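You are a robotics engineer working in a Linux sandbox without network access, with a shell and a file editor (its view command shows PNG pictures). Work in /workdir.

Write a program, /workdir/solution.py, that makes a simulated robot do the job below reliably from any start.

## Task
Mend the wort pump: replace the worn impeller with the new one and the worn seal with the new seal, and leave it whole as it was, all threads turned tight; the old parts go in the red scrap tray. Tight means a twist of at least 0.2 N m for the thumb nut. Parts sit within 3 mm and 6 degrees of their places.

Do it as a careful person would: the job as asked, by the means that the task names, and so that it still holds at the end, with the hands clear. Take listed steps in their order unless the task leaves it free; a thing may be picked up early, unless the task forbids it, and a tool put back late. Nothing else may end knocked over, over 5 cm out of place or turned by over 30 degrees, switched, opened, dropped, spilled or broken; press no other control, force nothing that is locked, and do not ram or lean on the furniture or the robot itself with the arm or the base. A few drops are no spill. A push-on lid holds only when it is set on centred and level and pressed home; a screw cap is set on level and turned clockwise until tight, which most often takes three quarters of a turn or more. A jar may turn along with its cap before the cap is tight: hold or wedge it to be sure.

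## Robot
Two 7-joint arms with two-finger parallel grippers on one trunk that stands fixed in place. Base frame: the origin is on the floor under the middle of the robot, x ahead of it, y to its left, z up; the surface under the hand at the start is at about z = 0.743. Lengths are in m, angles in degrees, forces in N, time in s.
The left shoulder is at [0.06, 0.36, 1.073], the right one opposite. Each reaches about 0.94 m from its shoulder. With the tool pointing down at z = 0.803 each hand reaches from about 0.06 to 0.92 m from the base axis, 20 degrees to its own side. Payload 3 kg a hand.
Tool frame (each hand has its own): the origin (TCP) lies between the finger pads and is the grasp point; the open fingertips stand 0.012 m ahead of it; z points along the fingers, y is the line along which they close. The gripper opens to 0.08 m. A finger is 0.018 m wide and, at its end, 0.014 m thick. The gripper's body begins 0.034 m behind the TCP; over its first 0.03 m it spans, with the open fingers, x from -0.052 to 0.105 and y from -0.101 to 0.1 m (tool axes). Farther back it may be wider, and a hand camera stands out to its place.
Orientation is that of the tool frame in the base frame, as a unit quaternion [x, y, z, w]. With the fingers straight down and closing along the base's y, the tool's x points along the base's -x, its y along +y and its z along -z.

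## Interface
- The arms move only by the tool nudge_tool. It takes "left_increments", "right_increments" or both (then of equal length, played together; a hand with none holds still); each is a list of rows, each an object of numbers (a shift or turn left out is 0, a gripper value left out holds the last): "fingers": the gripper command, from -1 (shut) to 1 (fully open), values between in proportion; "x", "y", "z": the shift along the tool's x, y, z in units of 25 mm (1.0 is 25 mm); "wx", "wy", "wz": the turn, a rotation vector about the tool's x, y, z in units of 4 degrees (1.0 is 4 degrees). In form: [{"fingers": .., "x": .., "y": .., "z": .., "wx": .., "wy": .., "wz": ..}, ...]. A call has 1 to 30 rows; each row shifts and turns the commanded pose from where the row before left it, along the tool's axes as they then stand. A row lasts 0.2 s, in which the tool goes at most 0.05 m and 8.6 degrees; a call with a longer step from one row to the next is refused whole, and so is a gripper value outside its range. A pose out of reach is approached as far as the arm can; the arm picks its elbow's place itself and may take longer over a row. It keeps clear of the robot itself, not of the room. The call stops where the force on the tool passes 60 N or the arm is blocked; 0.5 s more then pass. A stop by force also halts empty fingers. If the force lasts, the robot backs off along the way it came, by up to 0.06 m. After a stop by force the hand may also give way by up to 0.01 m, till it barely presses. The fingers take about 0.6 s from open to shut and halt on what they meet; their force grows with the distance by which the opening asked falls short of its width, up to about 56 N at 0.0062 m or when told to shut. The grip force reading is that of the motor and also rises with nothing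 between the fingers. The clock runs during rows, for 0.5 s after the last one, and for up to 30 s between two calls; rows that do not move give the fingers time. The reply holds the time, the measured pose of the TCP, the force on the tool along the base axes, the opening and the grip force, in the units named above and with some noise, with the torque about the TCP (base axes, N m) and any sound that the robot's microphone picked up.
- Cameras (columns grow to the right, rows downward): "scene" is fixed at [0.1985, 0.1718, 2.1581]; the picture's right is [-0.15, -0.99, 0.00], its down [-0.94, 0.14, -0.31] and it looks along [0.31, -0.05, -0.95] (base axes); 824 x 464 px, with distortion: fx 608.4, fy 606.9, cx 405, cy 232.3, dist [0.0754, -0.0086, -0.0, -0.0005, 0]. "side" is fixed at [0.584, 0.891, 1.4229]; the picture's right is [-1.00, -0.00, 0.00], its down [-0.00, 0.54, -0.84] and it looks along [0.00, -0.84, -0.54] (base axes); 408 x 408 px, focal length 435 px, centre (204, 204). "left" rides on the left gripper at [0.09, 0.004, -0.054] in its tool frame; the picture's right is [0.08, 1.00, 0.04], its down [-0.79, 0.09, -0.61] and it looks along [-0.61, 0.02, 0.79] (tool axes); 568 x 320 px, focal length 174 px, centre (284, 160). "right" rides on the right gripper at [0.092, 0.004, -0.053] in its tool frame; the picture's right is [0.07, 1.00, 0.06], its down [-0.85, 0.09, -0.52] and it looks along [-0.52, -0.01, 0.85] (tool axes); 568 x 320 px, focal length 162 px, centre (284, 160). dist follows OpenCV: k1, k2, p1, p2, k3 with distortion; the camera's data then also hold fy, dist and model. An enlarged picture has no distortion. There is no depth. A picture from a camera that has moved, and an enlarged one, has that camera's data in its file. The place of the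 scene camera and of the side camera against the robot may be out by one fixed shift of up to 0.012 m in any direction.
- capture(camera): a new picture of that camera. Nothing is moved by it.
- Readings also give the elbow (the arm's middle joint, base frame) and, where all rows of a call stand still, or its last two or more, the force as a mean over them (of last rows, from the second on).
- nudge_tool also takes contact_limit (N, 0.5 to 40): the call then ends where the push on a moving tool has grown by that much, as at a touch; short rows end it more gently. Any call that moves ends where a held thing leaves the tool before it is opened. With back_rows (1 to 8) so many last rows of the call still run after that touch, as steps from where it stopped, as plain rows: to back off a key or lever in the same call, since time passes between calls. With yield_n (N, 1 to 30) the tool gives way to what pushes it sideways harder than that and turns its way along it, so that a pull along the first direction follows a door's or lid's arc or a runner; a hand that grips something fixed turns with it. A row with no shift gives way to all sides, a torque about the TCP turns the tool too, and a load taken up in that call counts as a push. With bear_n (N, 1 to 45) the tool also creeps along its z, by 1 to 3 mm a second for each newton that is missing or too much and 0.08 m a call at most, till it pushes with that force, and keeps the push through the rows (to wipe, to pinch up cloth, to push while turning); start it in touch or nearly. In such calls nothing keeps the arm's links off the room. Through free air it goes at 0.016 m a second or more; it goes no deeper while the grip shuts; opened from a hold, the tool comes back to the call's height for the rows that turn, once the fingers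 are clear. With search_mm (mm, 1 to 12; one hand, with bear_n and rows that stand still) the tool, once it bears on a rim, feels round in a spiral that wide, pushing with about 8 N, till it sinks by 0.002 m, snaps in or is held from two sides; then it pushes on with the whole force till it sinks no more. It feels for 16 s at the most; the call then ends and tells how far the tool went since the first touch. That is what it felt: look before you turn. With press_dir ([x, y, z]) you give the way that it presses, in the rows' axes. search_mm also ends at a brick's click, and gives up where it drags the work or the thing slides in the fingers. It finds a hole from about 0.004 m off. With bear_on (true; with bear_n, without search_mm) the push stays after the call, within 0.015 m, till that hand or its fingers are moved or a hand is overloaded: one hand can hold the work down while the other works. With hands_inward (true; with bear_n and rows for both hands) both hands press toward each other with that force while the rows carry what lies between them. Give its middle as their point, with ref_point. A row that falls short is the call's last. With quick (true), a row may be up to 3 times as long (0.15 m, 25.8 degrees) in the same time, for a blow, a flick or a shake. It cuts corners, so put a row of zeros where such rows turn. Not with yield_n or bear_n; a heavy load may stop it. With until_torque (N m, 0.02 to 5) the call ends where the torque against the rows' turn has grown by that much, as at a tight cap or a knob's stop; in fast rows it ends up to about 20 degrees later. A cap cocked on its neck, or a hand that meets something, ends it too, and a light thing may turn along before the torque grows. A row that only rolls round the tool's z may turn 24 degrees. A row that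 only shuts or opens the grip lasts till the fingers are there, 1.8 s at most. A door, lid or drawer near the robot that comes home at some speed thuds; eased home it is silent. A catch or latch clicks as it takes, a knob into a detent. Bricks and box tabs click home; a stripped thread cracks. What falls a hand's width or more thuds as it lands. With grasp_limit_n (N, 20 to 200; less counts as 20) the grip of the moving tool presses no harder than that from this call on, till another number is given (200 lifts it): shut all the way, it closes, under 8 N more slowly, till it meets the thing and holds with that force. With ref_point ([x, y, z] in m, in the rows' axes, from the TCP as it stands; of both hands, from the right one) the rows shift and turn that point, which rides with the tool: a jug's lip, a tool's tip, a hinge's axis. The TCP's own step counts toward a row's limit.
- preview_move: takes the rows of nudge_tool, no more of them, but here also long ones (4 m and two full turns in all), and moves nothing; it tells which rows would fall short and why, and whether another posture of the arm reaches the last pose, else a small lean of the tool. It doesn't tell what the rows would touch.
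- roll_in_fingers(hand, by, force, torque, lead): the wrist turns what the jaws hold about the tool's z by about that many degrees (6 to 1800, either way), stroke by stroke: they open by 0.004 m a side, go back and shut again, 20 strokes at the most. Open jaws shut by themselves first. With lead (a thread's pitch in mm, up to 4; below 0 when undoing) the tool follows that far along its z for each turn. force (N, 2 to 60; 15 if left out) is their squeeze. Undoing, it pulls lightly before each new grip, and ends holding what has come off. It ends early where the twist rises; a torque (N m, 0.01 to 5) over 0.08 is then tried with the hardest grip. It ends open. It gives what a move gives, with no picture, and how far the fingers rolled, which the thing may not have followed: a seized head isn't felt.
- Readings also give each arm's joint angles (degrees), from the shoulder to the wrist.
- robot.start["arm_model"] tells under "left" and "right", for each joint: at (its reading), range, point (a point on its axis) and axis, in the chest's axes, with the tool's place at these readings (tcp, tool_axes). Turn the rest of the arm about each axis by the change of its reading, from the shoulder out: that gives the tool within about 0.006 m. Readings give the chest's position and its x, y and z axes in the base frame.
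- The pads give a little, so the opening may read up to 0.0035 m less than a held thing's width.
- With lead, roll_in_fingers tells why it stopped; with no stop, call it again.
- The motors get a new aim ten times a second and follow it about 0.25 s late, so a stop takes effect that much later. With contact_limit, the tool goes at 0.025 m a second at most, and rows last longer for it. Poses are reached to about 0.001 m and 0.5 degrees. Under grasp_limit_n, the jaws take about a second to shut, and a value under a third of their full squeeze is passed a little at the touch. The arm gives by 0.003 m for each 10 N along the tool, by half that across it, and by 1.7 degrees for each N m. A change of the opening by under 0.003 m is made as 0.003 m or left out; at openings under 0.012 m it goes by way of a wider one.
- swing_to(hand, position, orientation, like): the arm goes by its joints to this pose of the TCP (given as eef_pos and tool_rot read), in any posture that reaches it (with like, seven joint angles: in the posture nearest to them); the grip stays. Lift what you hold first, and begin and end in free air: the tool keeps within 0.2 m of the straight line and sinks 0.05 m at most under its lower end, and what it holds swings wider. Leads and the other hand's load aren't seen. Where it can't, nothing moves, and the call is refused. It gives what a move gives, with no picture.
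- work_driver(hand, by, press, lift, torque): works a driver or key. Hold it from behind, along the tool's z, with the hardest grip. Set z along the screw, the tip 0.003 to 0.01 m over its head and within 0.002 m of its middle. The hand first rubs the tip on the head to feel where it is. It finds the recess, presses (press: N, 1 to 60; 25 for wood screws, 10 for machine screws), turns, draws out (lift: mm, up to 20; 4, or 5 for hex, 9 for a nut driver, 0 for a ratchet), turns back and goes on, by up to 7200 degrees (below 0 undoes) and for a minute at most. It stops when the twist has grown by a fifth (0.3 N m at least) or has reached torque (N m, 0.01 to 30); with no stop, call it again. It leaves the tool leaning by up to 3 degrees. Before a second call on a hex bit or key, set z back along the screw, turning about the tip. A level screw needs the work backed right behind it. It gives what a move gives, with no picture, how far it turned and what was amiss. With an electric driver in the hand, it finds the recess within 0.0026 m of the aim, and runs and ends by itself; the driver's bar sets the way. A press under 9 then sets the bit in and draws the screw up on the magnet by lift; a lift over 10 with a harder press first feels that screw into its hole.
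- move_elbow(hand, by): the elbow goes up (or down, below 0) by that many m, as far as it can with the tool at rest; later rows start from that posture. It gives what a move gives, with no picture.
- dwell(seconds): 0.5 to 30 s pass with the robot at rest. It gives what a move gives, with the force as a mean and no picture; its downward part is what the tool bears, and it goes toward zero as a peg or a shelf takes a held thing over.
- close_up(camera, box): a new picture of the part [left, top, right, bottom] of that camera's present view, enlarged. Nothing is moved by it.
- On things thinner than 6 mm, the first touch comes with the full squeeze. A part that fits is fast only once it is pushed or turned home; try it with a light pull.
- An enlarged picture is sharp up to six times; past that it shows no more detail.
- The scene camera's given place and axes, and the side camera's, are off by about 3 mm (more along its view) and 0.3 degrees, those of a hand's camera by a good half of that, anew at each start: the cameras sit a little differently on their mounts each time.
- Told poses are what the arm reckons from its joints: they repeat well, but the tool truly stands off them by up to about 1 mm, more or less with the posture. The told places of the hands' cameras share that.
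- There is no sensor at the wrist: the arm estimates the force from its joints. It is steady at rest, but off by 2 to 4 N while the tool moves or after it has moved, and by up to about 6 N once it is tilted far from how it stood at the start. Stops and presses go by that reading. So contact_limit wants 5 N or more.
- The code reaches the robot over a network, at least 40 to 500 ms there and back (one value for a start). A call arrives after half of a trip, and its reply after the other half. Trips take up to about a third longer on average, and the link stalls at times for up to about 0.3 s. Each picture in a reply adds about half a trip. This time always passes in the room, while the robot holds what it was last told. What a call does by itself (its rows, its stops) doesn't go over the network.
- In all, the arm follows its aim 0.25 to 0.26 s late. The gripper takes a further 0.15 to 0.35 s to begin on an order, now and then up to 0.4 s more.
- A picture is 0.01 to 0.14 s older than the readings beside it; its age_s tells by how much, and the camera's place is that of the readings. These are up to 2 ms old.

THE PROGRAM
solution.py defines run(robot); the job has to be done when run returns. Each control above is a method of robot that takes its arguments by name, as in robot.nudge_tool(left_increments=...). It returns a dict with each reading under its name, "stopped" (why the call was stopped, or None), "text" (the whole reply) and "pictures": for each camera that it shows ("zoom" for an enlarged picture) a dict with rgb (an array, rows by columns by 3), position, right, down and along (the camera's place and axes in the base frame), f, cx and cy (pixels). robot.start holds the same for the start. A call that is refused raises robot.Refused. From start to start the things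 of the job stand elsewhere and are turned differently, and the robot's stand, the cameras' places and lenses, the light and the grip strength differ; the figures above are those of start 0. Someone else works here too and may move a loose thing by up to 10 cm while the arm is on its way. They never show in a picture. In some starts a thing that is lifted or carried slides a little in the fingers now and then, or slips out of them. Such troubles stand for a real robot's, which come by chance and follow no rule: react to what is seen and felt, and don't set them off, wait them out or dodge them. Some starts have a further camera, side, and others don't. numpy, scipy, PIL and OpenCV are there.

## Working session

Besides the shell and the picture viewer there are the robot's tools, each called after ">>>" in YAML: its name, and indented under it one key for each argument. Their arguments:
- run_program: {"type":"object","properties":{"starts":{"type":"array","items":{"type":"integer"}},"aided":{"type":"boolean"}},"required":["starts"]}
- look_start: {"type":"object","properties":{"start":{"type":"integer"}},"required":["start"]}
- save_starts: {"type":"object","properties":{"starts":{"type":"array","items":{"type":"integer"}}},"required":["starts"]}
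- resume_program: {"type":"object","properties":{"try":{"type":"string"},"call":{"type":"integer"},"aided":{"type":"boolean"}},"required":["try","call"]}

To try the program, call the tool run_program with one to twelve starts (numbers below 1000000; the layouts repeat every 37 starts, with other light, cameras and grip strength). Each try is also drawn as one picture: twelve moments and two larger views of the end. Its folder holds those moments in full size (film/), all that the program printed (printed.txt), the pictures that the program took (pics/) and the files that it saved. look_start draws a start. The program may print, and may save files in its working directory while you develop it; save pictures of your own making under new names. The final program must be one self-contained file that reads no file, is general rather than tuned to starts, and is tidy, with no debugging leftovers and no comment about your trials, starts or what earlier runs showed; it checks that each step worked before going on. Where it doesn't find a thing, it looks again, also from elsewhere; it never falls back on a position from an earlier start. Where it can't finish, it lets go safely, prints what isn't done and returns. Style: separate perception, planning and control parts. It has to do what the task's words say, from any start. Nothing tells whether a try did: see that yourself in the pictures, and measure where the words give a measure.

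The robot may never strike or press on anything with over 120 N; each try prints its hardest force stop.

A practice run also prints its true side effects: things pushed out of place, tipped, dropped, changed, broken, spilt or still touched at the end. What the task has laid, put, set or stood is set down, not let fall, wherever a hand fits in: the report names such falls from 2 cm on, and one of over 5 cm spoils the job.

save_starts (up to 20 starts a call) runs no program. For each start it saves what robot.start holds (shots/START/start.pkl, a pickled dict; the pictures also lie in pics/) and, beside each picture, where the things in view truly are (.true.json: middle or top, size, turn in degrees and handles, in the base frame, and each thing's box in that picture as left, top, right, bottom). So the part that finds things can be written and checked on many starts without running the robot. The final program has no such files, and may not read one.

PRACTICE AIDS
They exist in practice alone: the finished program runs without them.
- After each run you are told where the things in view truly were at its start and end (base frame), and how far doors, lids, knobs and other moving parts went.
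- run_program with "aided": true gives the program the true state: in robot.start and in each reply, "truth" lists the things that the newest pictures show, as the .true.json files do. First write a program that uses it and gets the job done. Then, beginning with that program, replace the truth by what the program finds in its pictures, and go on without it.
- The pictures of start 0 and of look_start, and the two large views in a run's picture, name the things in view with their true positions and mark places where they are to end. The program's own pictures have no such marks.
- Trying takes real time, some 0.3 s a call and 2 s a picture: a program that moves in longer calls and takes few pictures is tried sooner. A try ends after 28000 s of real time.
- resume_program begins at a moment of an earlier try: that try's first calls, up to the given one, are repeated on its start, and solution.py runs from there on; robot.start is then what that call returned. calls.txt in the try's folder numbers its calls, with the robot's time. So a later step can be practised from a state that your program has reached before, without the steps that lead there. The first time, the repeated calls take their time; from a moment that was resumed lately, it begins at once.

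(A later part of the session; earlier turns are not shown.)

```bash
cd /workdir && cat src/3_plan.py
```

```text
# ======================================================================================================
# Planning
# ======================================================================================================

UPPER_ARM, FOREARM, ARM_FOLDED, ARM_SPAN, WRIST_BACK, WRIST_ASIDE = 0.327, 0.393, 0.225, 0.713, 0.207, 0.088
YAW_RANGE = {'left': (-190, 100), 'right': (-100, 190)}     # from the bearing of the hand off its shoulder
LEAN_RANGE = (-62, 32)      # with a standing part on the table; above 0 the hand's camera goes down
LOW_LEANS = (-45, 20)       # the same with a flat or fallen one
GRIP_LEANS = (0, 12, -12, 20, -22, 26, 32, -32, 42, -42, -52)

# The hand as balls (x, y, z, radius) in its tool frame: palm, plug, camera with its bracket, and neck.
HAND_BALLS = np.array([(x, y, -0.052, 0.018) for x in (-0.008, 0.008) for y in np.linspace(-0.084, 0.084, 9)]
                      + [(-0.042, y, -0.058, 0.014) for y in (-0.005, 0.012)]
                      + [(0.089, 0, -0.062, 0.027), (0.05, 0, -0.085, 0.02), (0, 0, -0.13, 0.055), (0, 0, -0.2, 0.06)])
# One shut finger: the face of its tip, its pad and its root.
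FINGER_BALLS = np.array([(x, y, 0.0105, 0.0015) for x in np.linspace(-0.008, 0.008, 5) for y in np.linspace(0.001, 0.013, 4)]
                        + [(0, 0.009, -0.004, 0.009), (0, 0.016, -0.022, 0.012)])
LONG_WAY = 0.12         # from this distance on an empty hand is swung by the joints, and may stray and sink

Grip = namedtuple('Grip', 'reach pose')
Strokes = namedtuple('Strokes', 'reach lean low high')


class Bench:
    """What is known of the table and the things on it. Obstacles are posts: upright cylinders (x, y, top, radius)."""

    def __init__(self, pump, tray, parts, spots, clutter):
        self.pump, self.tray, self.parts = pump, tray, parts
        self.spots = spots          # places on the table, well inside its edges
        self.clutter = clutter      # posts of the things that are no part of the job

    @property
    def table_z(self):
        return self.pump.foot[2]

    def adopt(self, part):
        """Count a part that was mapped as clutter among the parts. A seal's rest stays, as a place to keep off."""
        self.parts.append(part)
        self.clutter = self.clutter[apart(self.clutter, part.top) > part.radius + 0.042]
        if part.kind is SEAL:
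            self.clutter = np.vstack([self.clutter, (*at(part.top, self.table_z), 0.055)])

    def move_tray(self, tray):
        """What lies in the tray goes along with it."""
        turn = about_z(tray.yaw - self.tray.yaw)
        for part in self.parts:
            if self.in_tray(part.middle) and part.foot[2] < self.table_z + TRAY_H:
                part.top, part.axes = tray.middle + turn @ (part.top - self.tray.middle), turn @ part.axes
        self.tray = tray

    def floor_z(self, point):
        """The height of the pump's base plate, the tray's floor or the table, whichever is at this point."""
        if apart(point, self.pump.foot) < PLATE_R * self.pump.scale:
            return self.pump.axis(PLATE_Z)[2]
        return self.tray.middle[2] if self.in_tray(point) else self.table_z

    def in_tray(self, point, margin=0.0):
        inside = np.abs((point - self.tray.middle) @ about_z(self.tray.yaw))[:2] + margin
        return bool(np.all(inside < [self.tray.length / 2, self.tray.width / 2]))

    def posts(self, *without):
        pump, tray = self.pump, self.tray
        posts = [(*pump.axis(top), radius * pump.scale)
                 for top, radius in ((PLATE_Z, PLATE_R), (FLANGE_Z, FLANGE_R), (SPIGOT_Z, SPIGOT_R))]
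        posts += [(*top, 0.003) for top in (pump.axis(PIN_Z), *pump.studs(STUD_Z))]
        along, across = (tray.length / 2 - 0.003) * heading(tray.yaw), (tray.width / 2 - 0.003) * heading(tray.yaw + 90)
        for wall, run in ((along, across), (-along, across), (across, along), (-across, along)):
            posts += [(*at(tray.middle + wall + share * run, self.table_z + TRAY_H), 0.004)
                      for share in np.linspace(-1, 1, 15)]
        for part in self.parts:
            if part not in without and part.kind is COVER and not part.fallen:
                posts += [(*part.top, INLET_R * part.scale), (*part.top - 0.036 * part.scale * UP, part.radius)]
            elif part not in without:
                posts += [(*end + radius * np.sin(np.radians(part.tilt)) * UP, radius)
                          for end, radius in ((part.top, part.radius), (part.foot, part.foot_radius))]
        return np.vstack([posts, self.clutter])


class Hold:
    """How a part sits in a hand: its top and axes in the tool frame, and the hand's lean for setting it down.

    That is upright if the hand can lean so far, else on its side; the cover rocks upright from halfway there.
    Fallen scrap, and what is held by its ends, stays as it is.
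    """

    def __init__(self, part, pos, tool, seen=None):
        self.part, self.top, self.axes = part, (part.top - pos) @ tool, tool.T @ part.axes
        self.seen = seen        # the top and axes as the hand's camera sees them
        lean = wrap(np.degrees(np.arctan2(-self.axes[0, 2], -self.axes[2, 2])) + 60) - 60
        if part.fallen and (part.worn or abs(self.axes[1, 2]) > 0.7):
            self.lean = lean_of(tool)
        elif part.fallen and part.kind is COVER:
            self.lean = np.clip(lean, *LOW_LEANS)
        elif part.fallen and not LEAN_RANGE[0] - 8 < lean < LEAN_RANGE[1] + 8:
            self.lean = np.clip(lean - np.sign(lean) * LYING, *LOW_LEANS)
        else:
            self.lean = np.clip(lean, *(LOW_LEANS if part.kind is SEAL else LEAN_RANGE)) * (abs(lean) > 1.5)
        set_down = tool_axes(Pose(pos, 0.0, self.lean)) @ self.axes
        self.turn = bearing(set_down[:, 0])      # the part's yaw less the hand's
        self.tilt = tilt_of(set_down)
        self.depth = part.rise(self.tilt)

    def pose_for(self, top, yaw):
        """The hand pose with this yaw that holds the part upright with its top there."""
        pose = Pose(top, yaw, self.lean)
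        return shifted(pose, -tool_axes(pose) @ self.top)

    def placed(self, pos, tool):
        """The part's top and axes with the hand there."""
        return pos + tool @ self.top, tool @ self.axes

    def balls(self, pose):
        """Balls round the part's lower rim."""
        top, axes = self.placed(pose.pos, tool_axes(pose))
        rim = (self.part.radius - 0.005) * heading(np.arange(0, 360, 30)) - (self.part.height - 0.005) * UP
        return np.column_stack([top + rim @ axes.T, np.full(len(rim), 0.005)])


class Reach:
    """Where one arm can go and what room it takes."""

    def __init__(self, side, shoulder):
        self.side, self.shoulder, self.table_z = side, shoulder, ROUGH_TABLE_Z

    def wrist(self, pose):
        along = tool_axes(pose)[:, 2]
        neck = pose.pos - WRIST_BACK * along
        inward = self.shoulder - neck
        return neck + WRIST_ASIDE * unit(inward - (inward @ along) * along)

    def _arm_angles(self, pose):
        """With the elbow up: the arm's bearing and the slopes of upper arm and forearm."""
        offset = self.wrist(pose) - self.shoulder
        length = np.clip(np.linalg.norm(offset), ARM_FOLDED, ARM_SPAN)
        slope = np.arctan2(offset[2], np.hypot(*offset[:2]))
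        bends = [np.arccos((near ** 2 + length ** 2 - far ** 2) / (2 * near * length))
                 for near, far in ((UPPER_ARM, FOREARM), (FOREARM, UPPER_ARM))]
        return bearing(offset), slope + bends[0], slope - bends[1]

    def _elbow_and_wrist(self, pose):
        turn, *slopes = self._arm_angles(pose)
        limbs = [length * (np.cos(slope) * heading(turn) + np.sin(slope) * UP)
                 for length, slope in zip((UPPER_ARM, FOREARM), slopes)]
        return self.shoulder + np.cumsum(limbs, axis=0)

    def posture(self, pose):
        """Joint angles near those that reach the pose with the elbow up and the upper arm not twisted."""
        turn, upper, fore = self._arm_angles(pose)
        upper, fore, mirror = np.degrees(upper), np.degrees(fore), np.sign(self.shoulder[1])
        return [-mirror * turn, 75 - upper, 0, upper - fore + 27, 0, fore + 78, mirror * (pose.yaw - turn)]

    def slack(self, pose):
        """How much farther the arm could stretch."""
        return ARM_SPAN - np.linalg.norm(self.wrist(pose) - self.shoulder)

    def allows(self, pose):
        """Whether the pose is in reach, with the hand's body clear of the table and of the other arm's shoulder."""
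        tool = tool_axes(pose)
        lowest = pose.pos[2] + (HAND_BALLS[:, :3] @ tool[2] - HAND_BALLS[:, 3]).min()
        return (0 <= self.slack(pose) < ARM_SPAN - ARM_FOLDED and lowest > self.table_z + 0.006
                and apart(pose.pos - 0.3 * tool[:, 2], self.shoulder * [1, -1, 1]) > 0.23)

    def yaws(self, point, period, phase=0.0):
        """The yaws, whole periods from phase, that the wrist can take at this point."""
        low, high = bearing(point - self.shoulder) + np.array(YAW_RANGE[self.side])
        return np.arange(low + (phase - low) % period, high, period)

    def strain(self, pose):
        """From 0 with the wrist in the middle of its turn to 1 at either end."""
        low, high = YAW_RANGE[self.side]
        return abs(2 * (pose.yaw - bearing(pose.pos - self.shoulder)) - low - high) / (high - low)

    def nearest(self, pose):
        """The pose drawn level toward the shoulder until it is in reach."""
        return shifted(pose, 1.15 * min(self.slack(pose), 0) * heading(bearing(pose.pos - self.shoulder)))

    def balls(self, pose, opening=None, hold=None):
        """The hand and forearm as balls in the base frame; with the fingers if an opening is given, and with the load."""
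        local = HAND_BALLS
        if opening is not None:
            finger = FINGER_BALLS + [0, opening / 2, 0, 0]
            local = np.vstack([local, finger, finger * [1, -1, 1, 1]])
        elbow, wrist = self._elbow_and_wrist(pose)
        bulge = wrist + 0.075 * heading(bearing(wrist - self.shoulder) + 90)
        balls = [np.column_stack([pose.pos + local[:, :3] @ tool_axes(pose).T, local[:, 3]]),
                 [(*point, 0.06) for point in (bulge, *np.linspace(wrist, elbow - 0.06 * UP, 5))]]
        return np.vstack(balls + ([hold.balls(pose)] if hold else []))

    def rest(self):
        """A pose beside the work, out of the scene camera's way."""
        return Pose(self.shoulder + [0.22, 0.24 * np.sign(self.shoulder[1]), 0.05], 0.0, 0.0)


def gap(balls, posts):
    """The least distance between any ball and any post; below 0 where they overlap."""
    out = apart(balls[:, None], posts) - posts[:, 3]
    up = balls[:, None, 2] - posts[:, 2]
    distance = np.where((out > 0) & (up > 0), np.hypot(out, up), np.maximum(out, up))
    return float((distance - balls[:, None, 3]).min())


def best_pose(reach, poses, posts, opening, hold=None, cost=None, least=0.002):
    """Of the poses in reach and at least so clear of the posts, the one with fair room and least cost; else None."""
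    cost = cost or reach.strain
    rated = [(gap(reach.balls(pose, opening, hold), posts), cost(pose), pose) for pose in poses if reach.allows(pose)]
    rated = [(min(room, 0.02) - 0.01 * price, pose) for room, price, pose in rated if room > least and price < np.inf]
    return max(rated, key=lambda entry: entry[0])[1] if rated else None


def plan_path(reach, start, goal, bench, hold=None):
    """The corners of a way up, across and down that clears everything. A load is carried as low as it can be."""
    def corners(z):
        return [raised(pose, max(z - pose.pos[2], 0)) for pose in (start, goal)] + [goal]

    posts, distance = bench.posts(hold and hold.part), apart(start.pos, goal.pos)
    hang = max(FINGERTIP, hold.depth + hold.top[2] if hold else 0)
    near = apart(np.linspace(start.pos, goal.pos, 12)[:, None], posts).min(axis=0) < 0.3
    safe = posts[near, 2].max(initial=bench.table_z + 0.05) + hang + 0.07
    if distance < 0.005 and abs(start.yaw - goal.yaw) + abs(start.lean - goal.lean) < 5:
        return corners(max(start.pos[2], goal.pos[2]))
    if hold or distance < LONG_WAY:
        margin = 0.015 if distance < LONG_WAY else 0.025
        for z in np.arange(max(start.pos[2], goal.pos[2]), safe, 0.01):
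            up, over, _ = corners(z)
            if all(gap(reach.balls(pose, 0.06, hold), posts) > margin for pose in [up] + line(up, over, 0.02, 12)):
                return corners(z)
    return corners(safe)


def touch_pose(reach, point, lean):
    """The pose, facing away from the shoulder, in which the lowest part of the fingertips is at this point."""
    pose = Pose(point, bearing(point - reach.shoulder), lean)
    return shifted(pose, -tool_axes(pose) @ (0.008 * np.sign(lean), 0, FINGERTIP))


def least_lean(reach, points):
    """The least lean with which the fingertips reach all these points."""
    return next((lean for lean in range(0, 20, 4) if min(reach.slack(touch_pose(reach, point, lean)) for point in points) > 0), 20)


def opening_for(part):
    if part.kind is COVER:
        return part.grip_width + 0.018
    return max(part.grip_width, part.fallen * part.height) + (0.018 if part.kind is NUT else 0.015)


def width_in(grip, part):
    """How wide the part is between the fingers in this grip."""
    if not part.fallen:
        return part.grip_width
    if part.kind is COVER:
        return 2 * LUG_R * part.scale
    if part.tilt > 150:
        return 2 * part.foot_radius
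    return part.height if abs(tool_axes(grip)[:, 1] @ part.axes[:, 2]) > 0.7 else part.grip_width


def wall_grip(seal, yaw, quarter, lean):
    """The pose with the seal's wall between the fingertips, on the side a quarter turn from the hand's yaw."""
    out = unit(np.cross(seal.axes[:, 2], heading(yaw + quarter - 90)))
    return Pose(seal.top + (seal.radius - seal.grip_width / 2) * out - seal.grip_depth * UP, yaw, lean)


def grip_poses(reach, part, lean):
    """The ways to take a part: a seal by its wall, an impeller by two vane tips or aslant by its disc, the others by the top.

    One that lies on its side is taken across its head or by its ends, one that stands on its head by its foot,
    and a fallen cover by its highest lug.
    """
    point = part.top - part.grip_depth * UP
    if part.kind is SEAL:
        return [wall_grip(part, yaw, quarter, lean) for yaw in reach.yaws(point, 15) for quarter in (-90, 90)]
    if not part.fallen:
        if part.kind is IMPELLER and (part.fitted or not lean):
            return [Pose(point, yaw, lean) for yaw in reach.yaws(point, 60, part.yaw + 90)]
        return [Pose(point - 0.005 * (part.kind is IMPELLER) * UP, yaw, lean) for yaw in reach.yaws(point, 15, part.yaw)]
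    head, way = part.top - 0.008 * part.axes[:, 2], bearing(part.axes[:, 2])
    if part.kind is COVER:
        lugs = part.foot + part.scale * (STUD_CIRCLE * heading(STUD_ANGLES) + 0.004 * UP) @ part.axes.T
        holds = [(lugs[lugs[:, 2].argmax()] - 0.006 * UP, 180, way)]
    elif part.tilt > 150:
        holds = [(part.foot - 0.008 * UP, 15, 0)]
    else:
        holds = [(head, 180, way), (at(part.middle, head[2]), 180, way + 90)]
    poses = [Pose(point, yaw, lean) for point, period, phase in holds for yaw in reach.yaws(point, period, phase)]
    return [shifted(pose, -0.0055 * tool_axes(pose)[:, 2]) for pose in poses]


def plan_grip(reaches, part, bench, lean, cost, failed):
    """Which arm takes a part, and how; else None.

    If it can be: with a yaw unlike those that failed, so that a fallen part can be turned up, with room to spare,
    with this lean and by the first arm.
    """
    posts, tilts = bench.posts(part), [35 if part.kind is COVER else part.tilt - 65] * int(part.fallen) + [np.inf]
    for shunned, tilt, least, more, reach in product((failed, []), tilts, (0.007, 0.002, -0.002), GRIP_LEANS, reaches):
        poses = [pose for pose in grip_poses(reach, part, lean + more)
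                 if Hold(part, pose.pos, tool_axes(pose)).tilt < tilt and all(abs(pose.yaw - yaw) > 25 for yaw in shunned)]
        pose = best_pose(reach, poses, posts, opening_for(part), cost=None if part.fallen else cost, least=least)
        if pose:
            return Grip(reach, pose)
    return None


def amend_grip(grip, part, bench):
    """The pose most like the planned one, now that the part has been seen from near; else None."""
    return best_pose(grip.reach, grip_poses(grip.reach, part, grip.pose.lean), bench.posts(part), opening_for(part), least=-0.003,
                     cost=lambda pose: abs(pose.yaw - grip.pose.yaw) / 20 + apart(pose.pos, grip.pose.pos) / 0.01)


def plan_perched_grip(reach, seal, bench):
    """How to take a seal that lies askew on the pump, with nothing but its wall between the fingers; else None."""
    posts = bench.posts(seal)
    for deeper in (0.0025, 0.001, -0.0005):
        poses = [raised(wall_grip(seal, yaw, quarter, 0.0), -deeper) for yaw in reach.yaws(seal.top, 3) for quarter in (-90, 90)]
        poses = [pose for pose in poses if gap(reach.balls(pose, seal.grip_width), posts) > 0.001]
        pose = best_pose(reach, poses, posts, opening_for(seal), cost=lambda pose: 0.1 * reach.strain(pose), least=0.001)
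        if pose:
            return pose
    return None


def plan_spots(reaches, part, bench):
    """Roomy places on the table, near the pump, where all these arms can easily take the part; the best first.

    The way there should not lead over another loose part.
    """
    posts = bench.posts(part)
    room = (apart(bench.spots[:, None], posts) - posts[:, 3] - 0.04 * (posts[:, 2] > bench.table_z + 0.08)).min(axis=1)
    distance = np.array([apart(bench.spots, reach.shoulder) for reach in reaches])
    slack = np.minimum(ARM_SPAN + WRIST_ASIDE - 0.01 - distance, distance - 0.28).min(axis=0)
    merit = np.minimum(room - part.radius, 0.075) + 0.5 * np.minimum(slack, 0.1) - 0.15 * apart(bench.spots, bench.pump.foot)
    ways = np.linspace(bench.pump.foot, bench.spots, 15)
    merit -= 0.02 * sum(apart(ways, other.middle).min(axis=0) < part.radius + other.radius + 0.01
                        for other in bench.parts if other is not part and not other.fitted)
    fit = (room > part.radius + 0.015) & (slack > 0.04)
    return [at(spot, bench.table_z) for spot in bench.spots[fit][distinct_best(merit[fit], bench.spots[fit], 6, 0.04)]]


def plan_set_down(reach, hold, yaw, places, bench):
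    """The hand pose that stands the held part on one of these places, with little turning from this yaw; else None.

    A part that has yet to be turned up is laid a quarter turn round, to offer other grips.
    """
    turn = 90 if hold.tilt > 45 and not hold.part.worn else 0
    poses = [hold.pose_for(place + hold.depth * UP, turned) for place in places for turned in reach.yaws(place, 15, yaw)]
    return best_pose(reach, poses, bench.posts(hold.part), opening_for(hold.part), hold, least=0.005,
                     cost=lambda pose: abs(abs(pose.yaw - yaw) - turn) / 360 + 0.3 * reach.strain(pose))


def tray_places(tray):
    """Places in either half of the tray."""
    return [tray.middle + along * tray.length * heading(tray.yaw) + across * heading(tray.yaw + 90)
            for along in (-0.22, 0.22) for across in (0, -0.009, 0.009)]


def plan_search(part, bench, changes, reach=0.13):
    """Patches (middle, reach) of the level surfaces on which a part may be, from where it was last known outward.

    Returns those at changes in the picture that no other part accounts for, and those that cover the whole table.
    """
    def on_table(middles, half):
        return [(middle, half) for middle in middles if np.abs(bench.spots - middle).max(axis=1).min() < half + 0.1]

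    others = [other for other in bench.parts if other is not part and not other.lost]
    likely = on_table([at(place, bench.table_z) for place in changes
                       if all(apart(place, other.middle) > other.radius - 0.005 for other in others)], 0.04)
    every = on_table(at(part.top, bench.table_z) + box_of_shifts((0.55, 0.8, 0), 2 * reach), reach + 0.01)
    if part.lost and apart(part.top, bench.pump.foot) < reach:
        every += [(part.seat.top - part.height * UP, 0.01), (bench.pump.axis(FLANGE_Z), FLANGE_R)]
    return [sorted(patches, key=lambda patch: np.linalg.norm(patch[0] - part.foot)) for patches in (likely, every)]


def plan_lookout(reach, place, bench):
    """A pose high over the place, with the hand's camera on the side away from the pump."""
    posts = bench.posts()
    point = reach.shoulder + max(apart(place, reach.shoulder), 0.28) * heading(bearing(place - reach.shoulder))
    point = at(point, posts[apart(posts, point) < 0.25, 2].max(initial=bench.table_z + 0.15) + 0.08)
    yaw = min(reach.yaws(point, 15)[2:-2], key=lambda yaw: abs(wrap(yaw - bearing(bench.pump.foot - place))))
    return reach.nearest(Pose(point, yaw, 0.0))


def plan_strokes(reaches, top, posts, leans=(0, 4, -4, 7, -7, 10, -10, 13, -13, 16, -16)):
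    """The arm, its lean, and the lowest and highest yaw for turning a nut whose top is here."""
    options = []
    for lean, reach in product(leans, reaches):
        yaws = reach.yaws(top, 5)
        runs, count = ndimage.label([reach.slack(Pose(top + 0.02 * UP, yaw, lean)) >= 0
                                     and gap(reach.balls(Pose(top, yaw, lean)), posts) > 0.005 for yaw in yaws])
        spans = [yaws[runs == run + 1] for run in range(count)]
        options += [(np.ptp(span) - 5 * abs(lean), Strokes(reach, lean, span[0], span[-1])) for span in spans if len(span) > 9]
        if any(merit > 170 for merit, _ in options):
            break
    if not options:
        raise Trouble('a nut is out of reach')
    return max(options, key=lambda option: option[0])[1]
```

```bash
cd /workdir && cat src/4_control.py src/5_handling.py
```

```text
# ======================================================================================================
# Control
# ======================================================================================================

FULL_GRIP = 200
TOUCH = 7       # the push that counts as a touch, in N


class Link:
    """Passes calls to the robot and keeps the newest readings."""

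    def __init__(self, robot):
        self.robot, self.readings = robot, dict(robot.start)

    def call(self, name, **arguments):
        try:
            reply = getattr(self.robot, name)(**arguments)
        except self.robot.Refused as refusal:
            raise Refusal(f'{name} was refused: {refusal}') from refusal
        self.readings.update(reply)
        return reply


class Arm:
    """Moves one hand. Rows add to the commanded pose, which is not read out, so it is tracked here as the aim."""

    def __init__(self, link, side):
        self.link, self.side = link, side
        chest = np.array(link.readings['chest position'])
        self.reach = Reach(side, chest + link.readings['arm_model'][side]['point'][0])
        self.hold = None
        self.take_aim()

    def _read(self, name):
        return np.array(self.link.readings[f'{self.side}_{name}'], float)

    pos = property(lambda self: self._read('eef_pos'))
    axes = property(lambda self: Rotation.from_quat(self._read('tool_rot')).as_matrix())
    width = property(lambda self: float(self._read('width')))
    force = property(lambda self: self._read('ft_force'))
    twist = property(lambda self: self._read('torque')[2])

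    @property
    def pose(self):
        """The measured pose; the last joint tells which whole turn the yaw is in."""
        axes = self.axes
        roll = self._read('joint angles')[6] * (1 if self.side == 'left' else -1)
        rough = bearing(self.pos - self.reach.shoulder) + roll
        return Pose(self.pos, rough + wrap(bearing(axes[:, 1]) - 90 - rough), lean_of(axes))

    def centred(self, point):
        """The point moved to midway between the fingers, where the middle of a gripped thing must be."""
        closing = heading(self.pose.yaw + 90)
        return point + closing * (closing @ (self.pos - point))

    def take_aim(self):
        """Reckon the next move from where the hand is measured to be."""
        self.aim, self._aim_axes, self._free_moves = self.pose, self.axes, 0
        if abs(self.aim.lean) < 2:
            self.aim = self.aim._replace(lean=0.0)

    def _trim_aim(self):
        """In free air the hand stands at its aim, give or take friction: average that out over the moves."""
        error = self.pos - self.aim.pos
        self._free_moves = 1 if np.linalg.norm(error) > 0.002 else min(self._free_moves + 1, 8)
        turn = Rotation.from_matrix(self._aim_axes.T @ self.axes).as_rotvec()
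        self.aim = shifted(self.aim, error / self._free_moves)
        self._aim_axes = self._aim_axes @ Rotation.from_rotvec(turn / self._free_moves).as_matrix()

    def nudge(self, rows, **options):
        return self._call('nudge_tool', **{f'{self.side}_increments': rows}, **options)

    def _call(self, name, **arguments):
        """Returns why the hand stopped short, or None."""
        reply = self.link.call(name, **arguments)
        stopped = reply['stopped'] or ('out of reach' if 'out of reach' in reply['text'] else None)
        if self.hold:
            part = self.hold.part
            part.top, part.axes = self.hold.placed(self.pos, self.axes)
            if 'left the tool' in (stopped or '') or self.width < 0.4 * part.grip_width:
                self.hold, part.lost = None, True
                self.take_aim()
                raise Trouble(f'the {part.name} slipped out of the fingers')
        return stopped

    def _rows(self, poses):
        """The rows that lead from the aim through these poses."""
        rows, pos, axes = [], self.aim.pos, self._aim_axes
        for pose in poses:
            shift = axes.T @ (pose.pos - pos) / 0.025
            turn = Rotation.from_matrix(axes.T @ tool_axes(pose)).as_rotvec(degrees=True) / 4
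            rows.append(dict(zip(('x', 'y', 'z', 'wx', 'wy', 'wz'), np.round([*shift, *turn], 6).tolist())))
            pos, axes = pose.pos, tool_axes(pose)
        return rows

    def _way(self, corners, step, turn):
        """Poses from corner to corner, as far as they are in reach."""
        return [self.reach.nearest(pose) for start, end in zip([self.aim] + corners, corners) for pose in line(start, end, step, turn)]

    def follow(self, poses, opening=None, **limits):
        """Go through the poses, a row each, with the fingers going to this opening. Returns why it stopped short, or None."""
        for first in range(0, len(poses), 30):
            rows, end = self._rows(poses[first:first + 30]), poses[:first + 30][-1]
            if opening is not None:
                rows[0]['fingers'] = self._fingers(opening)
            stopped = self.nudge(rows, **limits)
            if stopped and "row's line" in stopped and np.linalg.norm(end.pos - self.aim.pos) > 0.001:
                way = unit(end.pos - self.aim.pos)
                self.aim = shifted(self.aim, way * (way @ (self.pos - self.aim.pos)))
            elif stopped:
                self.take_aim()
            if stopped:
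                return stopped
            self.aim, self._aim_axes = end, tool_axes(end)
        return None

    def move(self, pose, step=0.01, turn=8, **options):
        return self.follow(line(self.aim, pose, step, turn), **options)

    def can_fly(self, corners):
        rows = self._rows(self._way(corners, 0.06, 24)[:30])
        return 'fall short' not in self.link.call('preview_move', **{f'{self.side}_increments': rows})['text']

    def fly(self, corners, opening=None):
        """Go through free air from corner to corner; gently with a load."""
        poses = self._way(corners, 0.018 if self.hold else 0.03, 8)
        stopped = self.follow(poses, opening)
        if stopped and np.linalg.norm(self.pos - poses[-1].pos) > 0.005:
            raise Trouble(f'the {self.side} hand was stopped on its way: {stopped}')
        self._trim_aim()

    def travel(self, up, over, goal, opening=None):
        """Fly up, across and down. The joints take an empty hand a long way, which undoes the twist that rows give the arm."""
        if up.pos[2] > self.aim.pos[2] + 0.001:
            self.fly([up])
        if apart(up.pos, over.pos) > LONG_WAY and not self.hold:
            self._swing(self.reach.nearest(over))
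        self.fly([over, goal], opening)

    def _swing(self, pose):
        """Go to the pose by the joints, if the robot finds a way."""
        try:
            stopped = self._call('swing_to', hand=self.side, position=pose.pos.tolist(),
                                 orientation=Rotation.from_matrix(tool_axes(pose)).as_quat().tolist(),
                                 like=[float(angle) for angle in self.reach.posture(pose)])
        except Refusal:
            return
        self.take_aim()
        if stopped:
            raise Trouble(f'the {self.side} hand was stopped on its way: {stopped}')

    def creep(self, pose, step=0.004):
        """Go slowly toward the pose. Returns whether something was met."""
        return bool(self.move(pose, step, contact_limit=TOUCH))

    def touch(self, pose):
        """Creep at a pace fit to meet something hard."""
        return self.creep(pose, 0.0018)

    def roll(self, yaw, rise=0.0, **limits):
        """Turn about the vertical, rising evenly. Returns why the hand stopped short, or None."""
        end = raised(self.aim, rise)._replace(yaw=yaw)
        if self.aim.lean:
            return self.move(end, **limits)
        return self.follow([self.aim] + line(self.aim, end, 0.01, 22.5), **limits)

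    def push(self, depth):
        """Aim this far below the present aim (above it if negative). Returns whether the hand goes along."""
        before, self._free_moves = self.pos[2], 0
        self.move(raised(self.aim, -depth), step=0.003)
        return (before - self.pos[2]) / depth > 0.55

    def press(self, z, most):
        """Push down until the hand stalls at about height z. Returns whether it does before it lags by most."""
        while self.pos[2] - self.aim.pos[2] < most:
            before = self.pos[2]
            self.push(np.clip(min(before - z, most - before + self.aim.pos[2]), 0.003, 0.009))
            if before - self.pos[2] < 0.0007 and self.pos[2] < z + 0.002 and self.pos[2] - self.aim.pos[2] > 0.005:
                return self.pos[2] > z - 0.0025
        return False

    def ease(self):
        """Stop pushing or pulling."""
        self.move(self.aim._replace(pos=at(self.aim.pos, self.pos[2])))

    def stir(self, depth, radius):
        """Aim this much lower and circle in a widening spiral, so that what the fingers hold slips onto its seat."""
        middle = raised(self.aim, -depth)
        self.follow([shifted(middle, share * radius * heading(1080 * share)) for share in np.linspace(0.15, 1, 24)] + [middle])

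    def feel_for_hole(self, force, reach_mm):
        """Bear down and feel round in a spiral until the held part sinks."""
        down = -self.axes[2]
        self.nudge([{'x': 0.0}] * 2, bear_n=force, search_mm=reach_mm, press_dir=down.tolist())
        self.take_aim()

    @staticmethod
    def _fingers(opening):
        return float(np.clip(opening / 0.04 - 1, -1, 1))

    def open(self, opening):
        self.hold = None
        self.nudge([{'fingers': self._fingers(opening)}], grasp_limit_n=FULL_GRIP)

    def shut(self, force=FULL_GRIP):
        """Returns the width of what is held."""
        self.nudge([{'fingers': -1.0}], grasp_limit_n=force)
        return self.width


class Camera:
    """Takes pictures with the scene camera, or with the one on an arm's hand."""

    def __init__(self, link, name, arm=None):
        self.link, self.name, self.arm = link, name, arm
        self.error = np.zeros(3)        # true place less told place; of a hand's camera, in tool axes
        self._lessons = 0
        self.first, self._first_frame = self._view(link.robot.start['pictures'][name]), self._frame()

    def _frame(self):
        return (self.arm.pos, self.arm.axes) if self.arm else (np.zeros(3), np.eye(3))

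    def _view(self, picture):
        pos, axes = self._frame()
        return View(picture, axes @ self.error, (pos, axes, self.arm.width) if self.arm else None)

    def learn(self, miss):
        """Take into the mean error that a thing was truly this far from where it was seen."""
        self._lessons += 1
        self.error = self.error + miss @ self._frame()[1] / self._lessons

    def whole(self):
        return self._view(self.link.call('capture', camera=self.name)['pictures'][self.name])

    def close(self, point, radius):
        """An enlarged view of what lies within radius of the point."""
        (pos, axes), (first_pos, first_axes) = self._frame(), self._first_frame
        point = first_pos + first_axes @ axes.T @ (point - pos)
        size = np.array(self.first.rgb.shape[1::-1])
        half = np.minimum(max(radius * self.first.focal[0] / max(self.first.depth(point), 0.01), size[1] / 12), size / 2)
        middle = np.clip(self.first.pixels(point), half, size - half)
        box = np.round([*(middle - half), *(middle + half)]).astype(int).tolist()
        return self._view(self.link.call('close_up', camera=self.name, box=box)['pictures']['zoom'])


# ======================================================================================================
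# The job
# ======================================================================================================

# The share of a part's outline that must show: where the part is expected, anywhere else, and to need no further look.
SEEN, FOUND, SURE = 0.5, 0.65, 0.75
HOVER = 0.06                # how far above a grip the hand looks at the part
TRIES = 5


def attempt(action, *arguments):
    """Returns what went wrong, or None. A picture that nothing can be fitted to counts as a setback too."""
    try:
        action(*arguments)
    except (Trouble, ValueError, IndexError) as setback:
        print(f'Setback: {setback}.')
        return setback
    return None


def gather(looks):
    """The sightings of one look after another, until one is beyond doubt."""
    sightings = []
    for look in looks:
        sightings += look
        if any(sighting.support > SURE for sighting in look):
            break
    return sightings


class Handler:
    """Finds, takes, carries and sets down parts with either hand. One hand works at a time; the other rests."""

    def __init__(self, robot):
        link = Link(robot)
        self.arms = {side: Arm(link, side) for side in SIDES}
        self.cameras = {side: Camera(link, side, arm) for side, arm in self.arms.items()}
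        self.scene = Camera(link, 'scene')
        self.bench = None
        self.overview = None    # the scene camera's view of the table as it was at first
        self.mirages = []       # the tops of sightings that did not bear a nearer look

    @property
    def fitter(self):
        """The arm that works on the pump."""
        return self.nearest_arm(self.bench.pump.studs(0))

    def reaches(self, first):
        return [first.reach] + [arm.reach for arm in self.arms.values() if arm is not first]

    def nearest_arm(self, points):
        return min(self.arms.values(), key=lambda arm: apart(points, arm.reach.shoulder).max())

    def rest(self, but=None):
        for arm in self.arms.values():
            if arm is not but and apart(arm.pos, arm.reach.rest().pos) > 0.03:
                arm.travel(*plan_path(arm.reach, arm.aim, arm.reach.rest(), self.bench))

    def go(self, arm, goal, opening=None):
        self.rest(but=arm)
        arm.travel(*plan_path(arm.reach, arm.aim, goal, self.bench, arm.hold), opening)

    def can_carry(self, arm, goal):
        """A steep lean may bring a joint to its end: then the robot is asked."""
        return abs(goal.lean) < 25 or arm.can_fly(plan_path(arm.reach, arm.aim, raised(goal, HOVER), self.bench, arm.hold) + [goal])

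    # ---- Looking

    def calibrate(self):
        """Draw both hands back and see by their fingers how their cameras sit."""
        for side, arm in self.arms.items():
            camera, rest = self.cameras[side], arm.reach.rest()
            for yaw in (0, 40, -40):
                arm.fly([rest._replace(yaw=yaw)], 0.08)
                error = camera_error(camera.close(arm.pos, 0.036))
                if error is not None:
                    camera.error = camera.error + error
                    break

    def survey(self):
        """Find the pump, the tray and the room on the table. Returns the tops of the nuts."""
        for guess in pump_candidates(self.scene.whole()):
            view = self.scene.close(guess.axis(0.17), 0.1)
            found = measure_pump([view], guess, 0.008, 0)
            if found:
                break
< truncated lines 332-345 >
...       lean = least_lean(arm.reach, [seen.axis(COVER_Z)])
        top_z = self.feel_height(arm, [seen.axis(COVER_Z)], lean)
        spots = plan_spots([arm.reach], Part('fingers', NUT, 1), self.bench)
        table_z = self.feel_height(arm, [at(spot, seen.foot[2]) for spot in spots], lean)
        pump = Pump(at(seen.foot, table_z), (top_z - table_z) / COVER_Z, seen.outlet)
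        self.scene.error = self.scene.error + fixed_camera_error(view, rough, pump)
        self.map_bench(pump)
        return knobs + pump.axis(COVER_Z) - seen.axis(COVER_Z)

    def map_bench(self, pump):
        self.rest()
        self.overview = self.scene.whole()
        views = [self.overview] + [view for camera in self.cameras.values() for view in (camera.first, camera.whole())
                                   if view.shows(table_round(pump)).mean() > 0.2]
        tray = next(filter(None, (find_tray(view, pump) for view in views)), None)
        if not tray:
            raise Trouble('the scrap tray was not seen')
        floor = box_of_shifts((tray.length / 2 - 0.01, tray.width / 2 - 0.01, 0), 0.02) @ about_z(tray.yaw).T
        known = [(*point, 0.005) for point in tray.middle + floor + TRAY_H * UP]
        for arm in self.arms.values():
            arm.reach.table_z = pump.foot[2]
        self.bench = Bench(pump, tray, [], *map_table(views, pump, known + [(*pump.axis(COVER_Z), PLATE_R * pump.scale)]))

    def feel_height(self, arm, points, lean):
        """The height of a surface, felt with the fingertips at one of these points where it was seen."""
        for point in points:
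            pose = touch_pose(arm.reach, point, lean)
            self.go(arm, raised(pose, 0.04), 0.012)
            if not arm.creep(raised(pose, 0.008)):
                arm.touch(raised(pose, -0.012))
            if not arm.push(0.004) and abs(arm.pos[2] - pose.pos[2]) < 0.008:
                return point[2] + arm.pos[2] - pose.pos[2]
        raise Trouble('nothing was felt where a surface was seen')

    def unclaimed(self, part, sightings):
        """The fair sightings over the table that are not of another part of the same kind."""
        others = [other for other in self.bench.parts if other is not part and other.kind is part.kind and not other.lost]
        return [seen for seen in sightings if seen.support > SEEN and apart(self.bench.spots, seen.top).min() < 0.15
                and all(apart(seen.top - part.height / 2 * seen.axes[:, 2], other.middle) > part.radius for other in others)]

    def accept(self, part, sightings):
        """Put the part where it was best seen. Returns whether it was seen at all."""
        if sightings:
            part.top, part.axes, _ = max(sightings, key=lambda sighting: sighting.support)
            part.felt = part.lost = False
            part.fitted = part.kind is not NUT and self.bench.pump.carries(part)
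        return bool(sightings)

    def glimpse(self, arm, part):
        """Sightings of a part from the hand that hovers over it."""
        view = self.cameras[arm.side].close(part.middle, part.radius + 0.03)
        if part.kind is SEAL:
            return self.unclaimed(part, find_ring(view, part, part.top, self.bench.table_z + np.array([0, TRAY_FLOOR, REST_H])))
        tilts = sorted(TILTS[part.kind], key=lambda tilt: abs(tilt - part.tilt))
        place = at(part.middle, part.top[2] - part.rise(tilts[0]))
        finders = [partial(find_resting, tilt=tilt, place=place, reach=0.025) for tilt in tilts]
        return gather(self.unclaimed(part, find(view, part)) for find in ([finders[0], find_drawn] if part.fitted else finders))

    def look_on_pump(self, part):
        """See how a part lies on the pump, from further sides if need be. Returns whether it is there."""
        def look_from(yaw):
            self.go(arm, Pose(above, yaw, 0.0), 0.08)
            return self.glimpse(arm, part)

        arm, above = self.fitter, part.seat.top + (HOVER + FINGERTIP) * UP
        yaws = sorted(arm.reach.yaws(above, 90, arm.aim.yaw), key=lambda yaw: abs(yaw - arm.aim.yaw))
        return self.accept(part, gather(map(look_from, yaws)))

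    def confirm(self, arm, part, learn=False):
        """Sight a part; where its place was known by touch and it is seen near there, that place stands.

        With learn, the difference is put down to the camera.
        """
        top, axes, felt = part.top, part.axes, part.felt
        if not self.accept(part, self.glimpse(arm, part)):
            return False
        if felt and np.linalg.norm(top - part.top) < (0.005 if learn else 0.002):
            if learn:
                self.cameras[arm.side].learn(top - part.top)
            part.top, part.felt = top, True
            if part.kind is NUT or np.abs(axes - part.axes).max() < 0.025:
                part.axes = axes
        return True

    def search(self, part):
        """Look for a part: in its seat if it was lost near there, where the scene has changed, and then all over."""
        last = part.top, part.axes
        if part.lost and apart(part.top, part.seat.top) < 0.06 and not self.doubt(part.seat.top):
            part.top, part.axes = part.seat.top, about_z(part.seat.yaw)
            if self.look_on_pump(part):
                return
        part.top, part.axes = last
        self.rest()
        changes = find_changes(self.overview, self.scene.whole(), self.bench.table_z + 0.025) if part.lost else []
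        likely, every = plan_search(part, self.bench, changes)
        passes = ((likely, False), (likely[:4], True), (every, False), (every, True))
        for patches, from_hands in passes if len(self.mirages) < 3 * TRIES else ():
            looks = (self.scan(self.camera_over(place, from_hands), part, place, reach) for place, reach in patches)
            if self.accept(part, [sighting for sighting in gather(looks) if sighting.support > FOUND]):
                return
        raise Missing(f'the {part.name} was not found')

    def doubt(self, top):
        return 0.1 * sum(np.linalg.norm(top - mirage) < 0.01 for mirage in self.mirages)

    def camera_over(self, place, from_hands):
        """Get a free view of the place, for the scene camera or for that of the nearer hand. Returns the camera."""
        if not from_hands:
            self.rest()
            return self.scene
        arm = self.nearest_arm(place)
        self.go(arm, plan_lookout(arm.reach, place, self.bench), 0.08)
        return self.cameras[arm.side]

    def scan(self, camera, part, place, reach):
        """Sightings of a part on one patch. A seal is put half way between its floor and the height of its rest."""
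        def on_its_floor(top, axes, support):
            top = view.at_height(top, top[2] + max(self.bench.floor_z(top) - place[2], REST_H / 2 * (part.kind is SEAL)))
            return Sighting(top, axes, support - self.doubt(top))

        view = camera.close(place, max(reach, 0.12) + max(part.radius, part.height))
        return gather(self.unclaimed(part, [on_its_floor(*seen) for seen in find_resting(view, part, tilt, place, reach)])
                      for tilt in (TILTS[part.kind] if reach < 0.1 or apart(place, part.top) < 0.3 else (0,)))

    def gauge(self, arm):
        """See how the held part sits, and follow what it has slid since the last look. Seen end on, its swing does not show."""
        part, before = arm.hold.part, arm.hold.seen
        view = self.cameras[arm.side].close(part.middle, part.radius + 0.02)
        top, axes, support = find_held(view, part, part.top, part.axes)[0]
        if support < (SURE if part.fallen else SEEN):
            arm.shut()
            return
        if part.kind is SEAL:
            part.top, part.axes = top, axes
        elif before:
            sight, shift = unit(top - view.place), top - arm.pos - arm.axes @ before[0]
            swing = np.eye(3) if abs(sight @ part.axes[:, 2]) > 0.93 else axes @ (arm.axes @ before[1]).T
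            if np.linalg.norm(np.cross(shift, sight)) < 0.0008 and np.linalg.norm(swing[:2, 2]) < 0.03:
                return
            part.top, part.axes = part.top + shift, swing @ part.axes
        arm.hold = Hold(part, arm.pos, arm.axes, ((top - arm.pos) @ arm.axes, arm.axes.T @ axes))

    def check_tray(self, arm):
        """Look at the tray from the hand that holds a part over it. Returns whether it is seen in its place."""
        bench = self.bench
        tray = find_tray_again(self.cameras[arm.side].whole(), bench.pump, bench.tray)
        if tray and apart(tray.middle, bench.tray.middle) < 0.012 and abs(tray.yaw - bench.tray.yaw) < 8:
            return True
        if not tray:
            self.park(arm, [arm.reach])
            self.rest()
            tray = find_tray_again(self.scene.whole(), bench.pump, bench.tray)
        if not tray:
            raise Trouble('the scrap tray was not seen')
        bench.move_tray(tray)
        return False

    # ---- Moving parts

    def grasp(self, arm, part, grip):
        """Go down to the grip and shut. Returns whether the part is held; if not, the hand is open above it again."""
        above, width = arm.aim, width_in(grip, part)
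        arm.move(raised(grip, 0.035))
        arm.creep(grip)
        if arm.pos[2] < grip.pos[2] + 0.003 and abs(arm.shut() - width) < 0.0015 + 0.06 * width:
            if part.kind is not SEAL:
                part.top = part.top + arm.centred(part.middle) - part.middle
            arm.hold = Hold(part, arm.pos, arm.axes)
            self.gauge(arm)
            return True
        arm.open(opening_for(part))
        arm.move(above)
        return False

    def seize(self, part, first, lean=0, cost=None):
        """Grip a part where it stands, with this arm if that can. Returns the arm that holds it."""
        misses, failed = 0, []
        for _ in range(2 * TRIES):
            grip, planned = plan_grip(self.reaches(first), part, self.bench, lean, cost, failed), part.top
            arm = grip and self.arms[grip.reach.side]
            if grip and attempt(self.go, arm, raised(grip.pose, HOVER), opening_for(part)):
                failed.append(grip.pose.yaw)
            elif not grip or misses == 2 or not (self.confirm(arm, part) or part.fitted):
                self.mirages.append(planned)
                part.lost, misses, failed = True, 0, failed + [grip.pose.yaw] if grip else []
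                self.search(part)
            elif np.linalg.norm(planned - part.top) < 0.015:
                pose = amend_grip(grip, part, self.bench)
                if pose and self.grasp(arm, part, pose):
                    return arm
                misses, failed = misses + 1, failed + [grip.pose.yaw]
        raise Trouble(f'the {part.name} could not be gripped')

    def bring(self, part, arm, lean=0, cost=None):
        """Get a part into this hand with about this lean, if need be by way of a place that is handier."""
        for _ in range(TRIES):
            taker = self.seize(part, arm, lean, cost)
            if taker is arm and abs(arm.hold.lean - lean) + arm.hold.tilt * (part.kind is not SEAL) < 8:
                return
            self.park(taker, [taker.reach, arm.reach])
        raise Trouble(f'the {part.name} could not be got into the {arm.side} hand')

    def let_go(self, arm, opening=None):
        """Stop pressing, open and rise."""
        opening = opening or opening_for(arm.hold.part)
        arm.ease()
        arm.open(opening)
        arm.fly([raised(arm.aim, 0.005), raised(arm.aim, 0.015), raised(arm.aim, HOVER)])

    def set_down(self, arm, pose):
        """Stand the held part where this pose was to put it, and see that it is there."""
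        part = arm.hold.part
        foot = arm.hold.placed(pose.pos, tool_axes(pose))[0] - arm.hold.depth * UP
        self.gauge(arm)
        pose = arm.hold.pose_for(foot + arm.hold.depth * UP, pose.yaw)
        arm.move(raised(pose, 0.03))
        if arm.creep(raised(pose, 0.012)):
            raise Trouble(f'something is in the way of the {part.name}')
        arm.touch(raised(pose, -0.015))
        self.let_go(arm)
        part.top = at(part.middle if part.fallen else part.foot, foot[2] + part.height)
        part.axes, part.felt = about_z(part.yaw), part.kind is not SEAL
        if not self.confirm(arm, part, learn=abs(arm.aim.lean) < 18):
            part.lost = True
            self.search(part)

    def park(self, arm, reaches):
        """Stand the held part on the table where these arms can take it."""
        for spot in plan_spots(reaches, arm.hold.part, self.bench):
            pose = plan_set_down(arm.reach, arm.hold, arm.aim.yaw, [spot], self.bench)
            if pose and self.can_carry(arm, pose):
                self.go(arm, raised(pose, HOVER))
                return self.set_down(arm, pose)
        raise Trouble(f'no room to put the {arm.hold.part.name} down')

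    def free_hands(self):
        """Get the hands empty and clear of the work."""
        for arm in self.arms.values():
            if apart(arm.pos, arm.reach.rest().pos) > 0.03 or arm.hold:
                arm.take_aim()
                if arm.hold and not arm.hold.part.fitted:
                    arm.move(arm.reach.nearest(raised(arm.aim, HOVER)), step=0.004)
                    self.park(arm, [arm.reach])
                else:
                    self.let_go(arm, min(arm.width + 0.008, 0.08))

    def lower_loads(self):
        """As a last resort, leave what is still held on whatever is under it."""
        for arm in self.arms.values():
            if arm.hold:
                arm.touch(arm.aim._replace(pos=at(arm.aim.pos, self.bench.table_z)))
                self.let_go(arm)

    def recover(self):
        """After a mishap: free the hands, search for what is lost, and take a nut that has fallen on the pump off it."""
        self.free_hands()
        for part in self.bench.parts if self.bench else []:
            if part.lost:
                self.search(part)
            if part.kind is NUT and not part.fitted and self.bench.pump.carries(part):
                arm = self.seize(part, self.fitter)
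                self.park(arm, [arm.reach])

    def scrap(self, part):
        """Put a part into the tray, from the hand that holds it or from the table."""
        for _ in range(2 * TRIES):
            nearest = self.nearest_arm(self.bench.tray.middle)
            arm = next((arm for arm in self.arms.values() if arm.hold), None)
            if not arm and self.bench.in_tray(part.middle, part.radius):
                return
            arm = arm or self.seize(part, nearest)
            pose = plan_set_down(arm.reach, arm.hold, arm.aim.yaw, tray_places(self.bench.tray), self.bench)
            if not (pose and self.can_carry(arm, pose)):
                self.park(arm, [arm.reach, nearest.reach])
                continue
            self.go(arm, raised(pose, HOVER))
            if self.check_tray(arm):
                self.set_down(arm, pose)
        raise Trouble(f'the {part.name} did not get into the tray')
```

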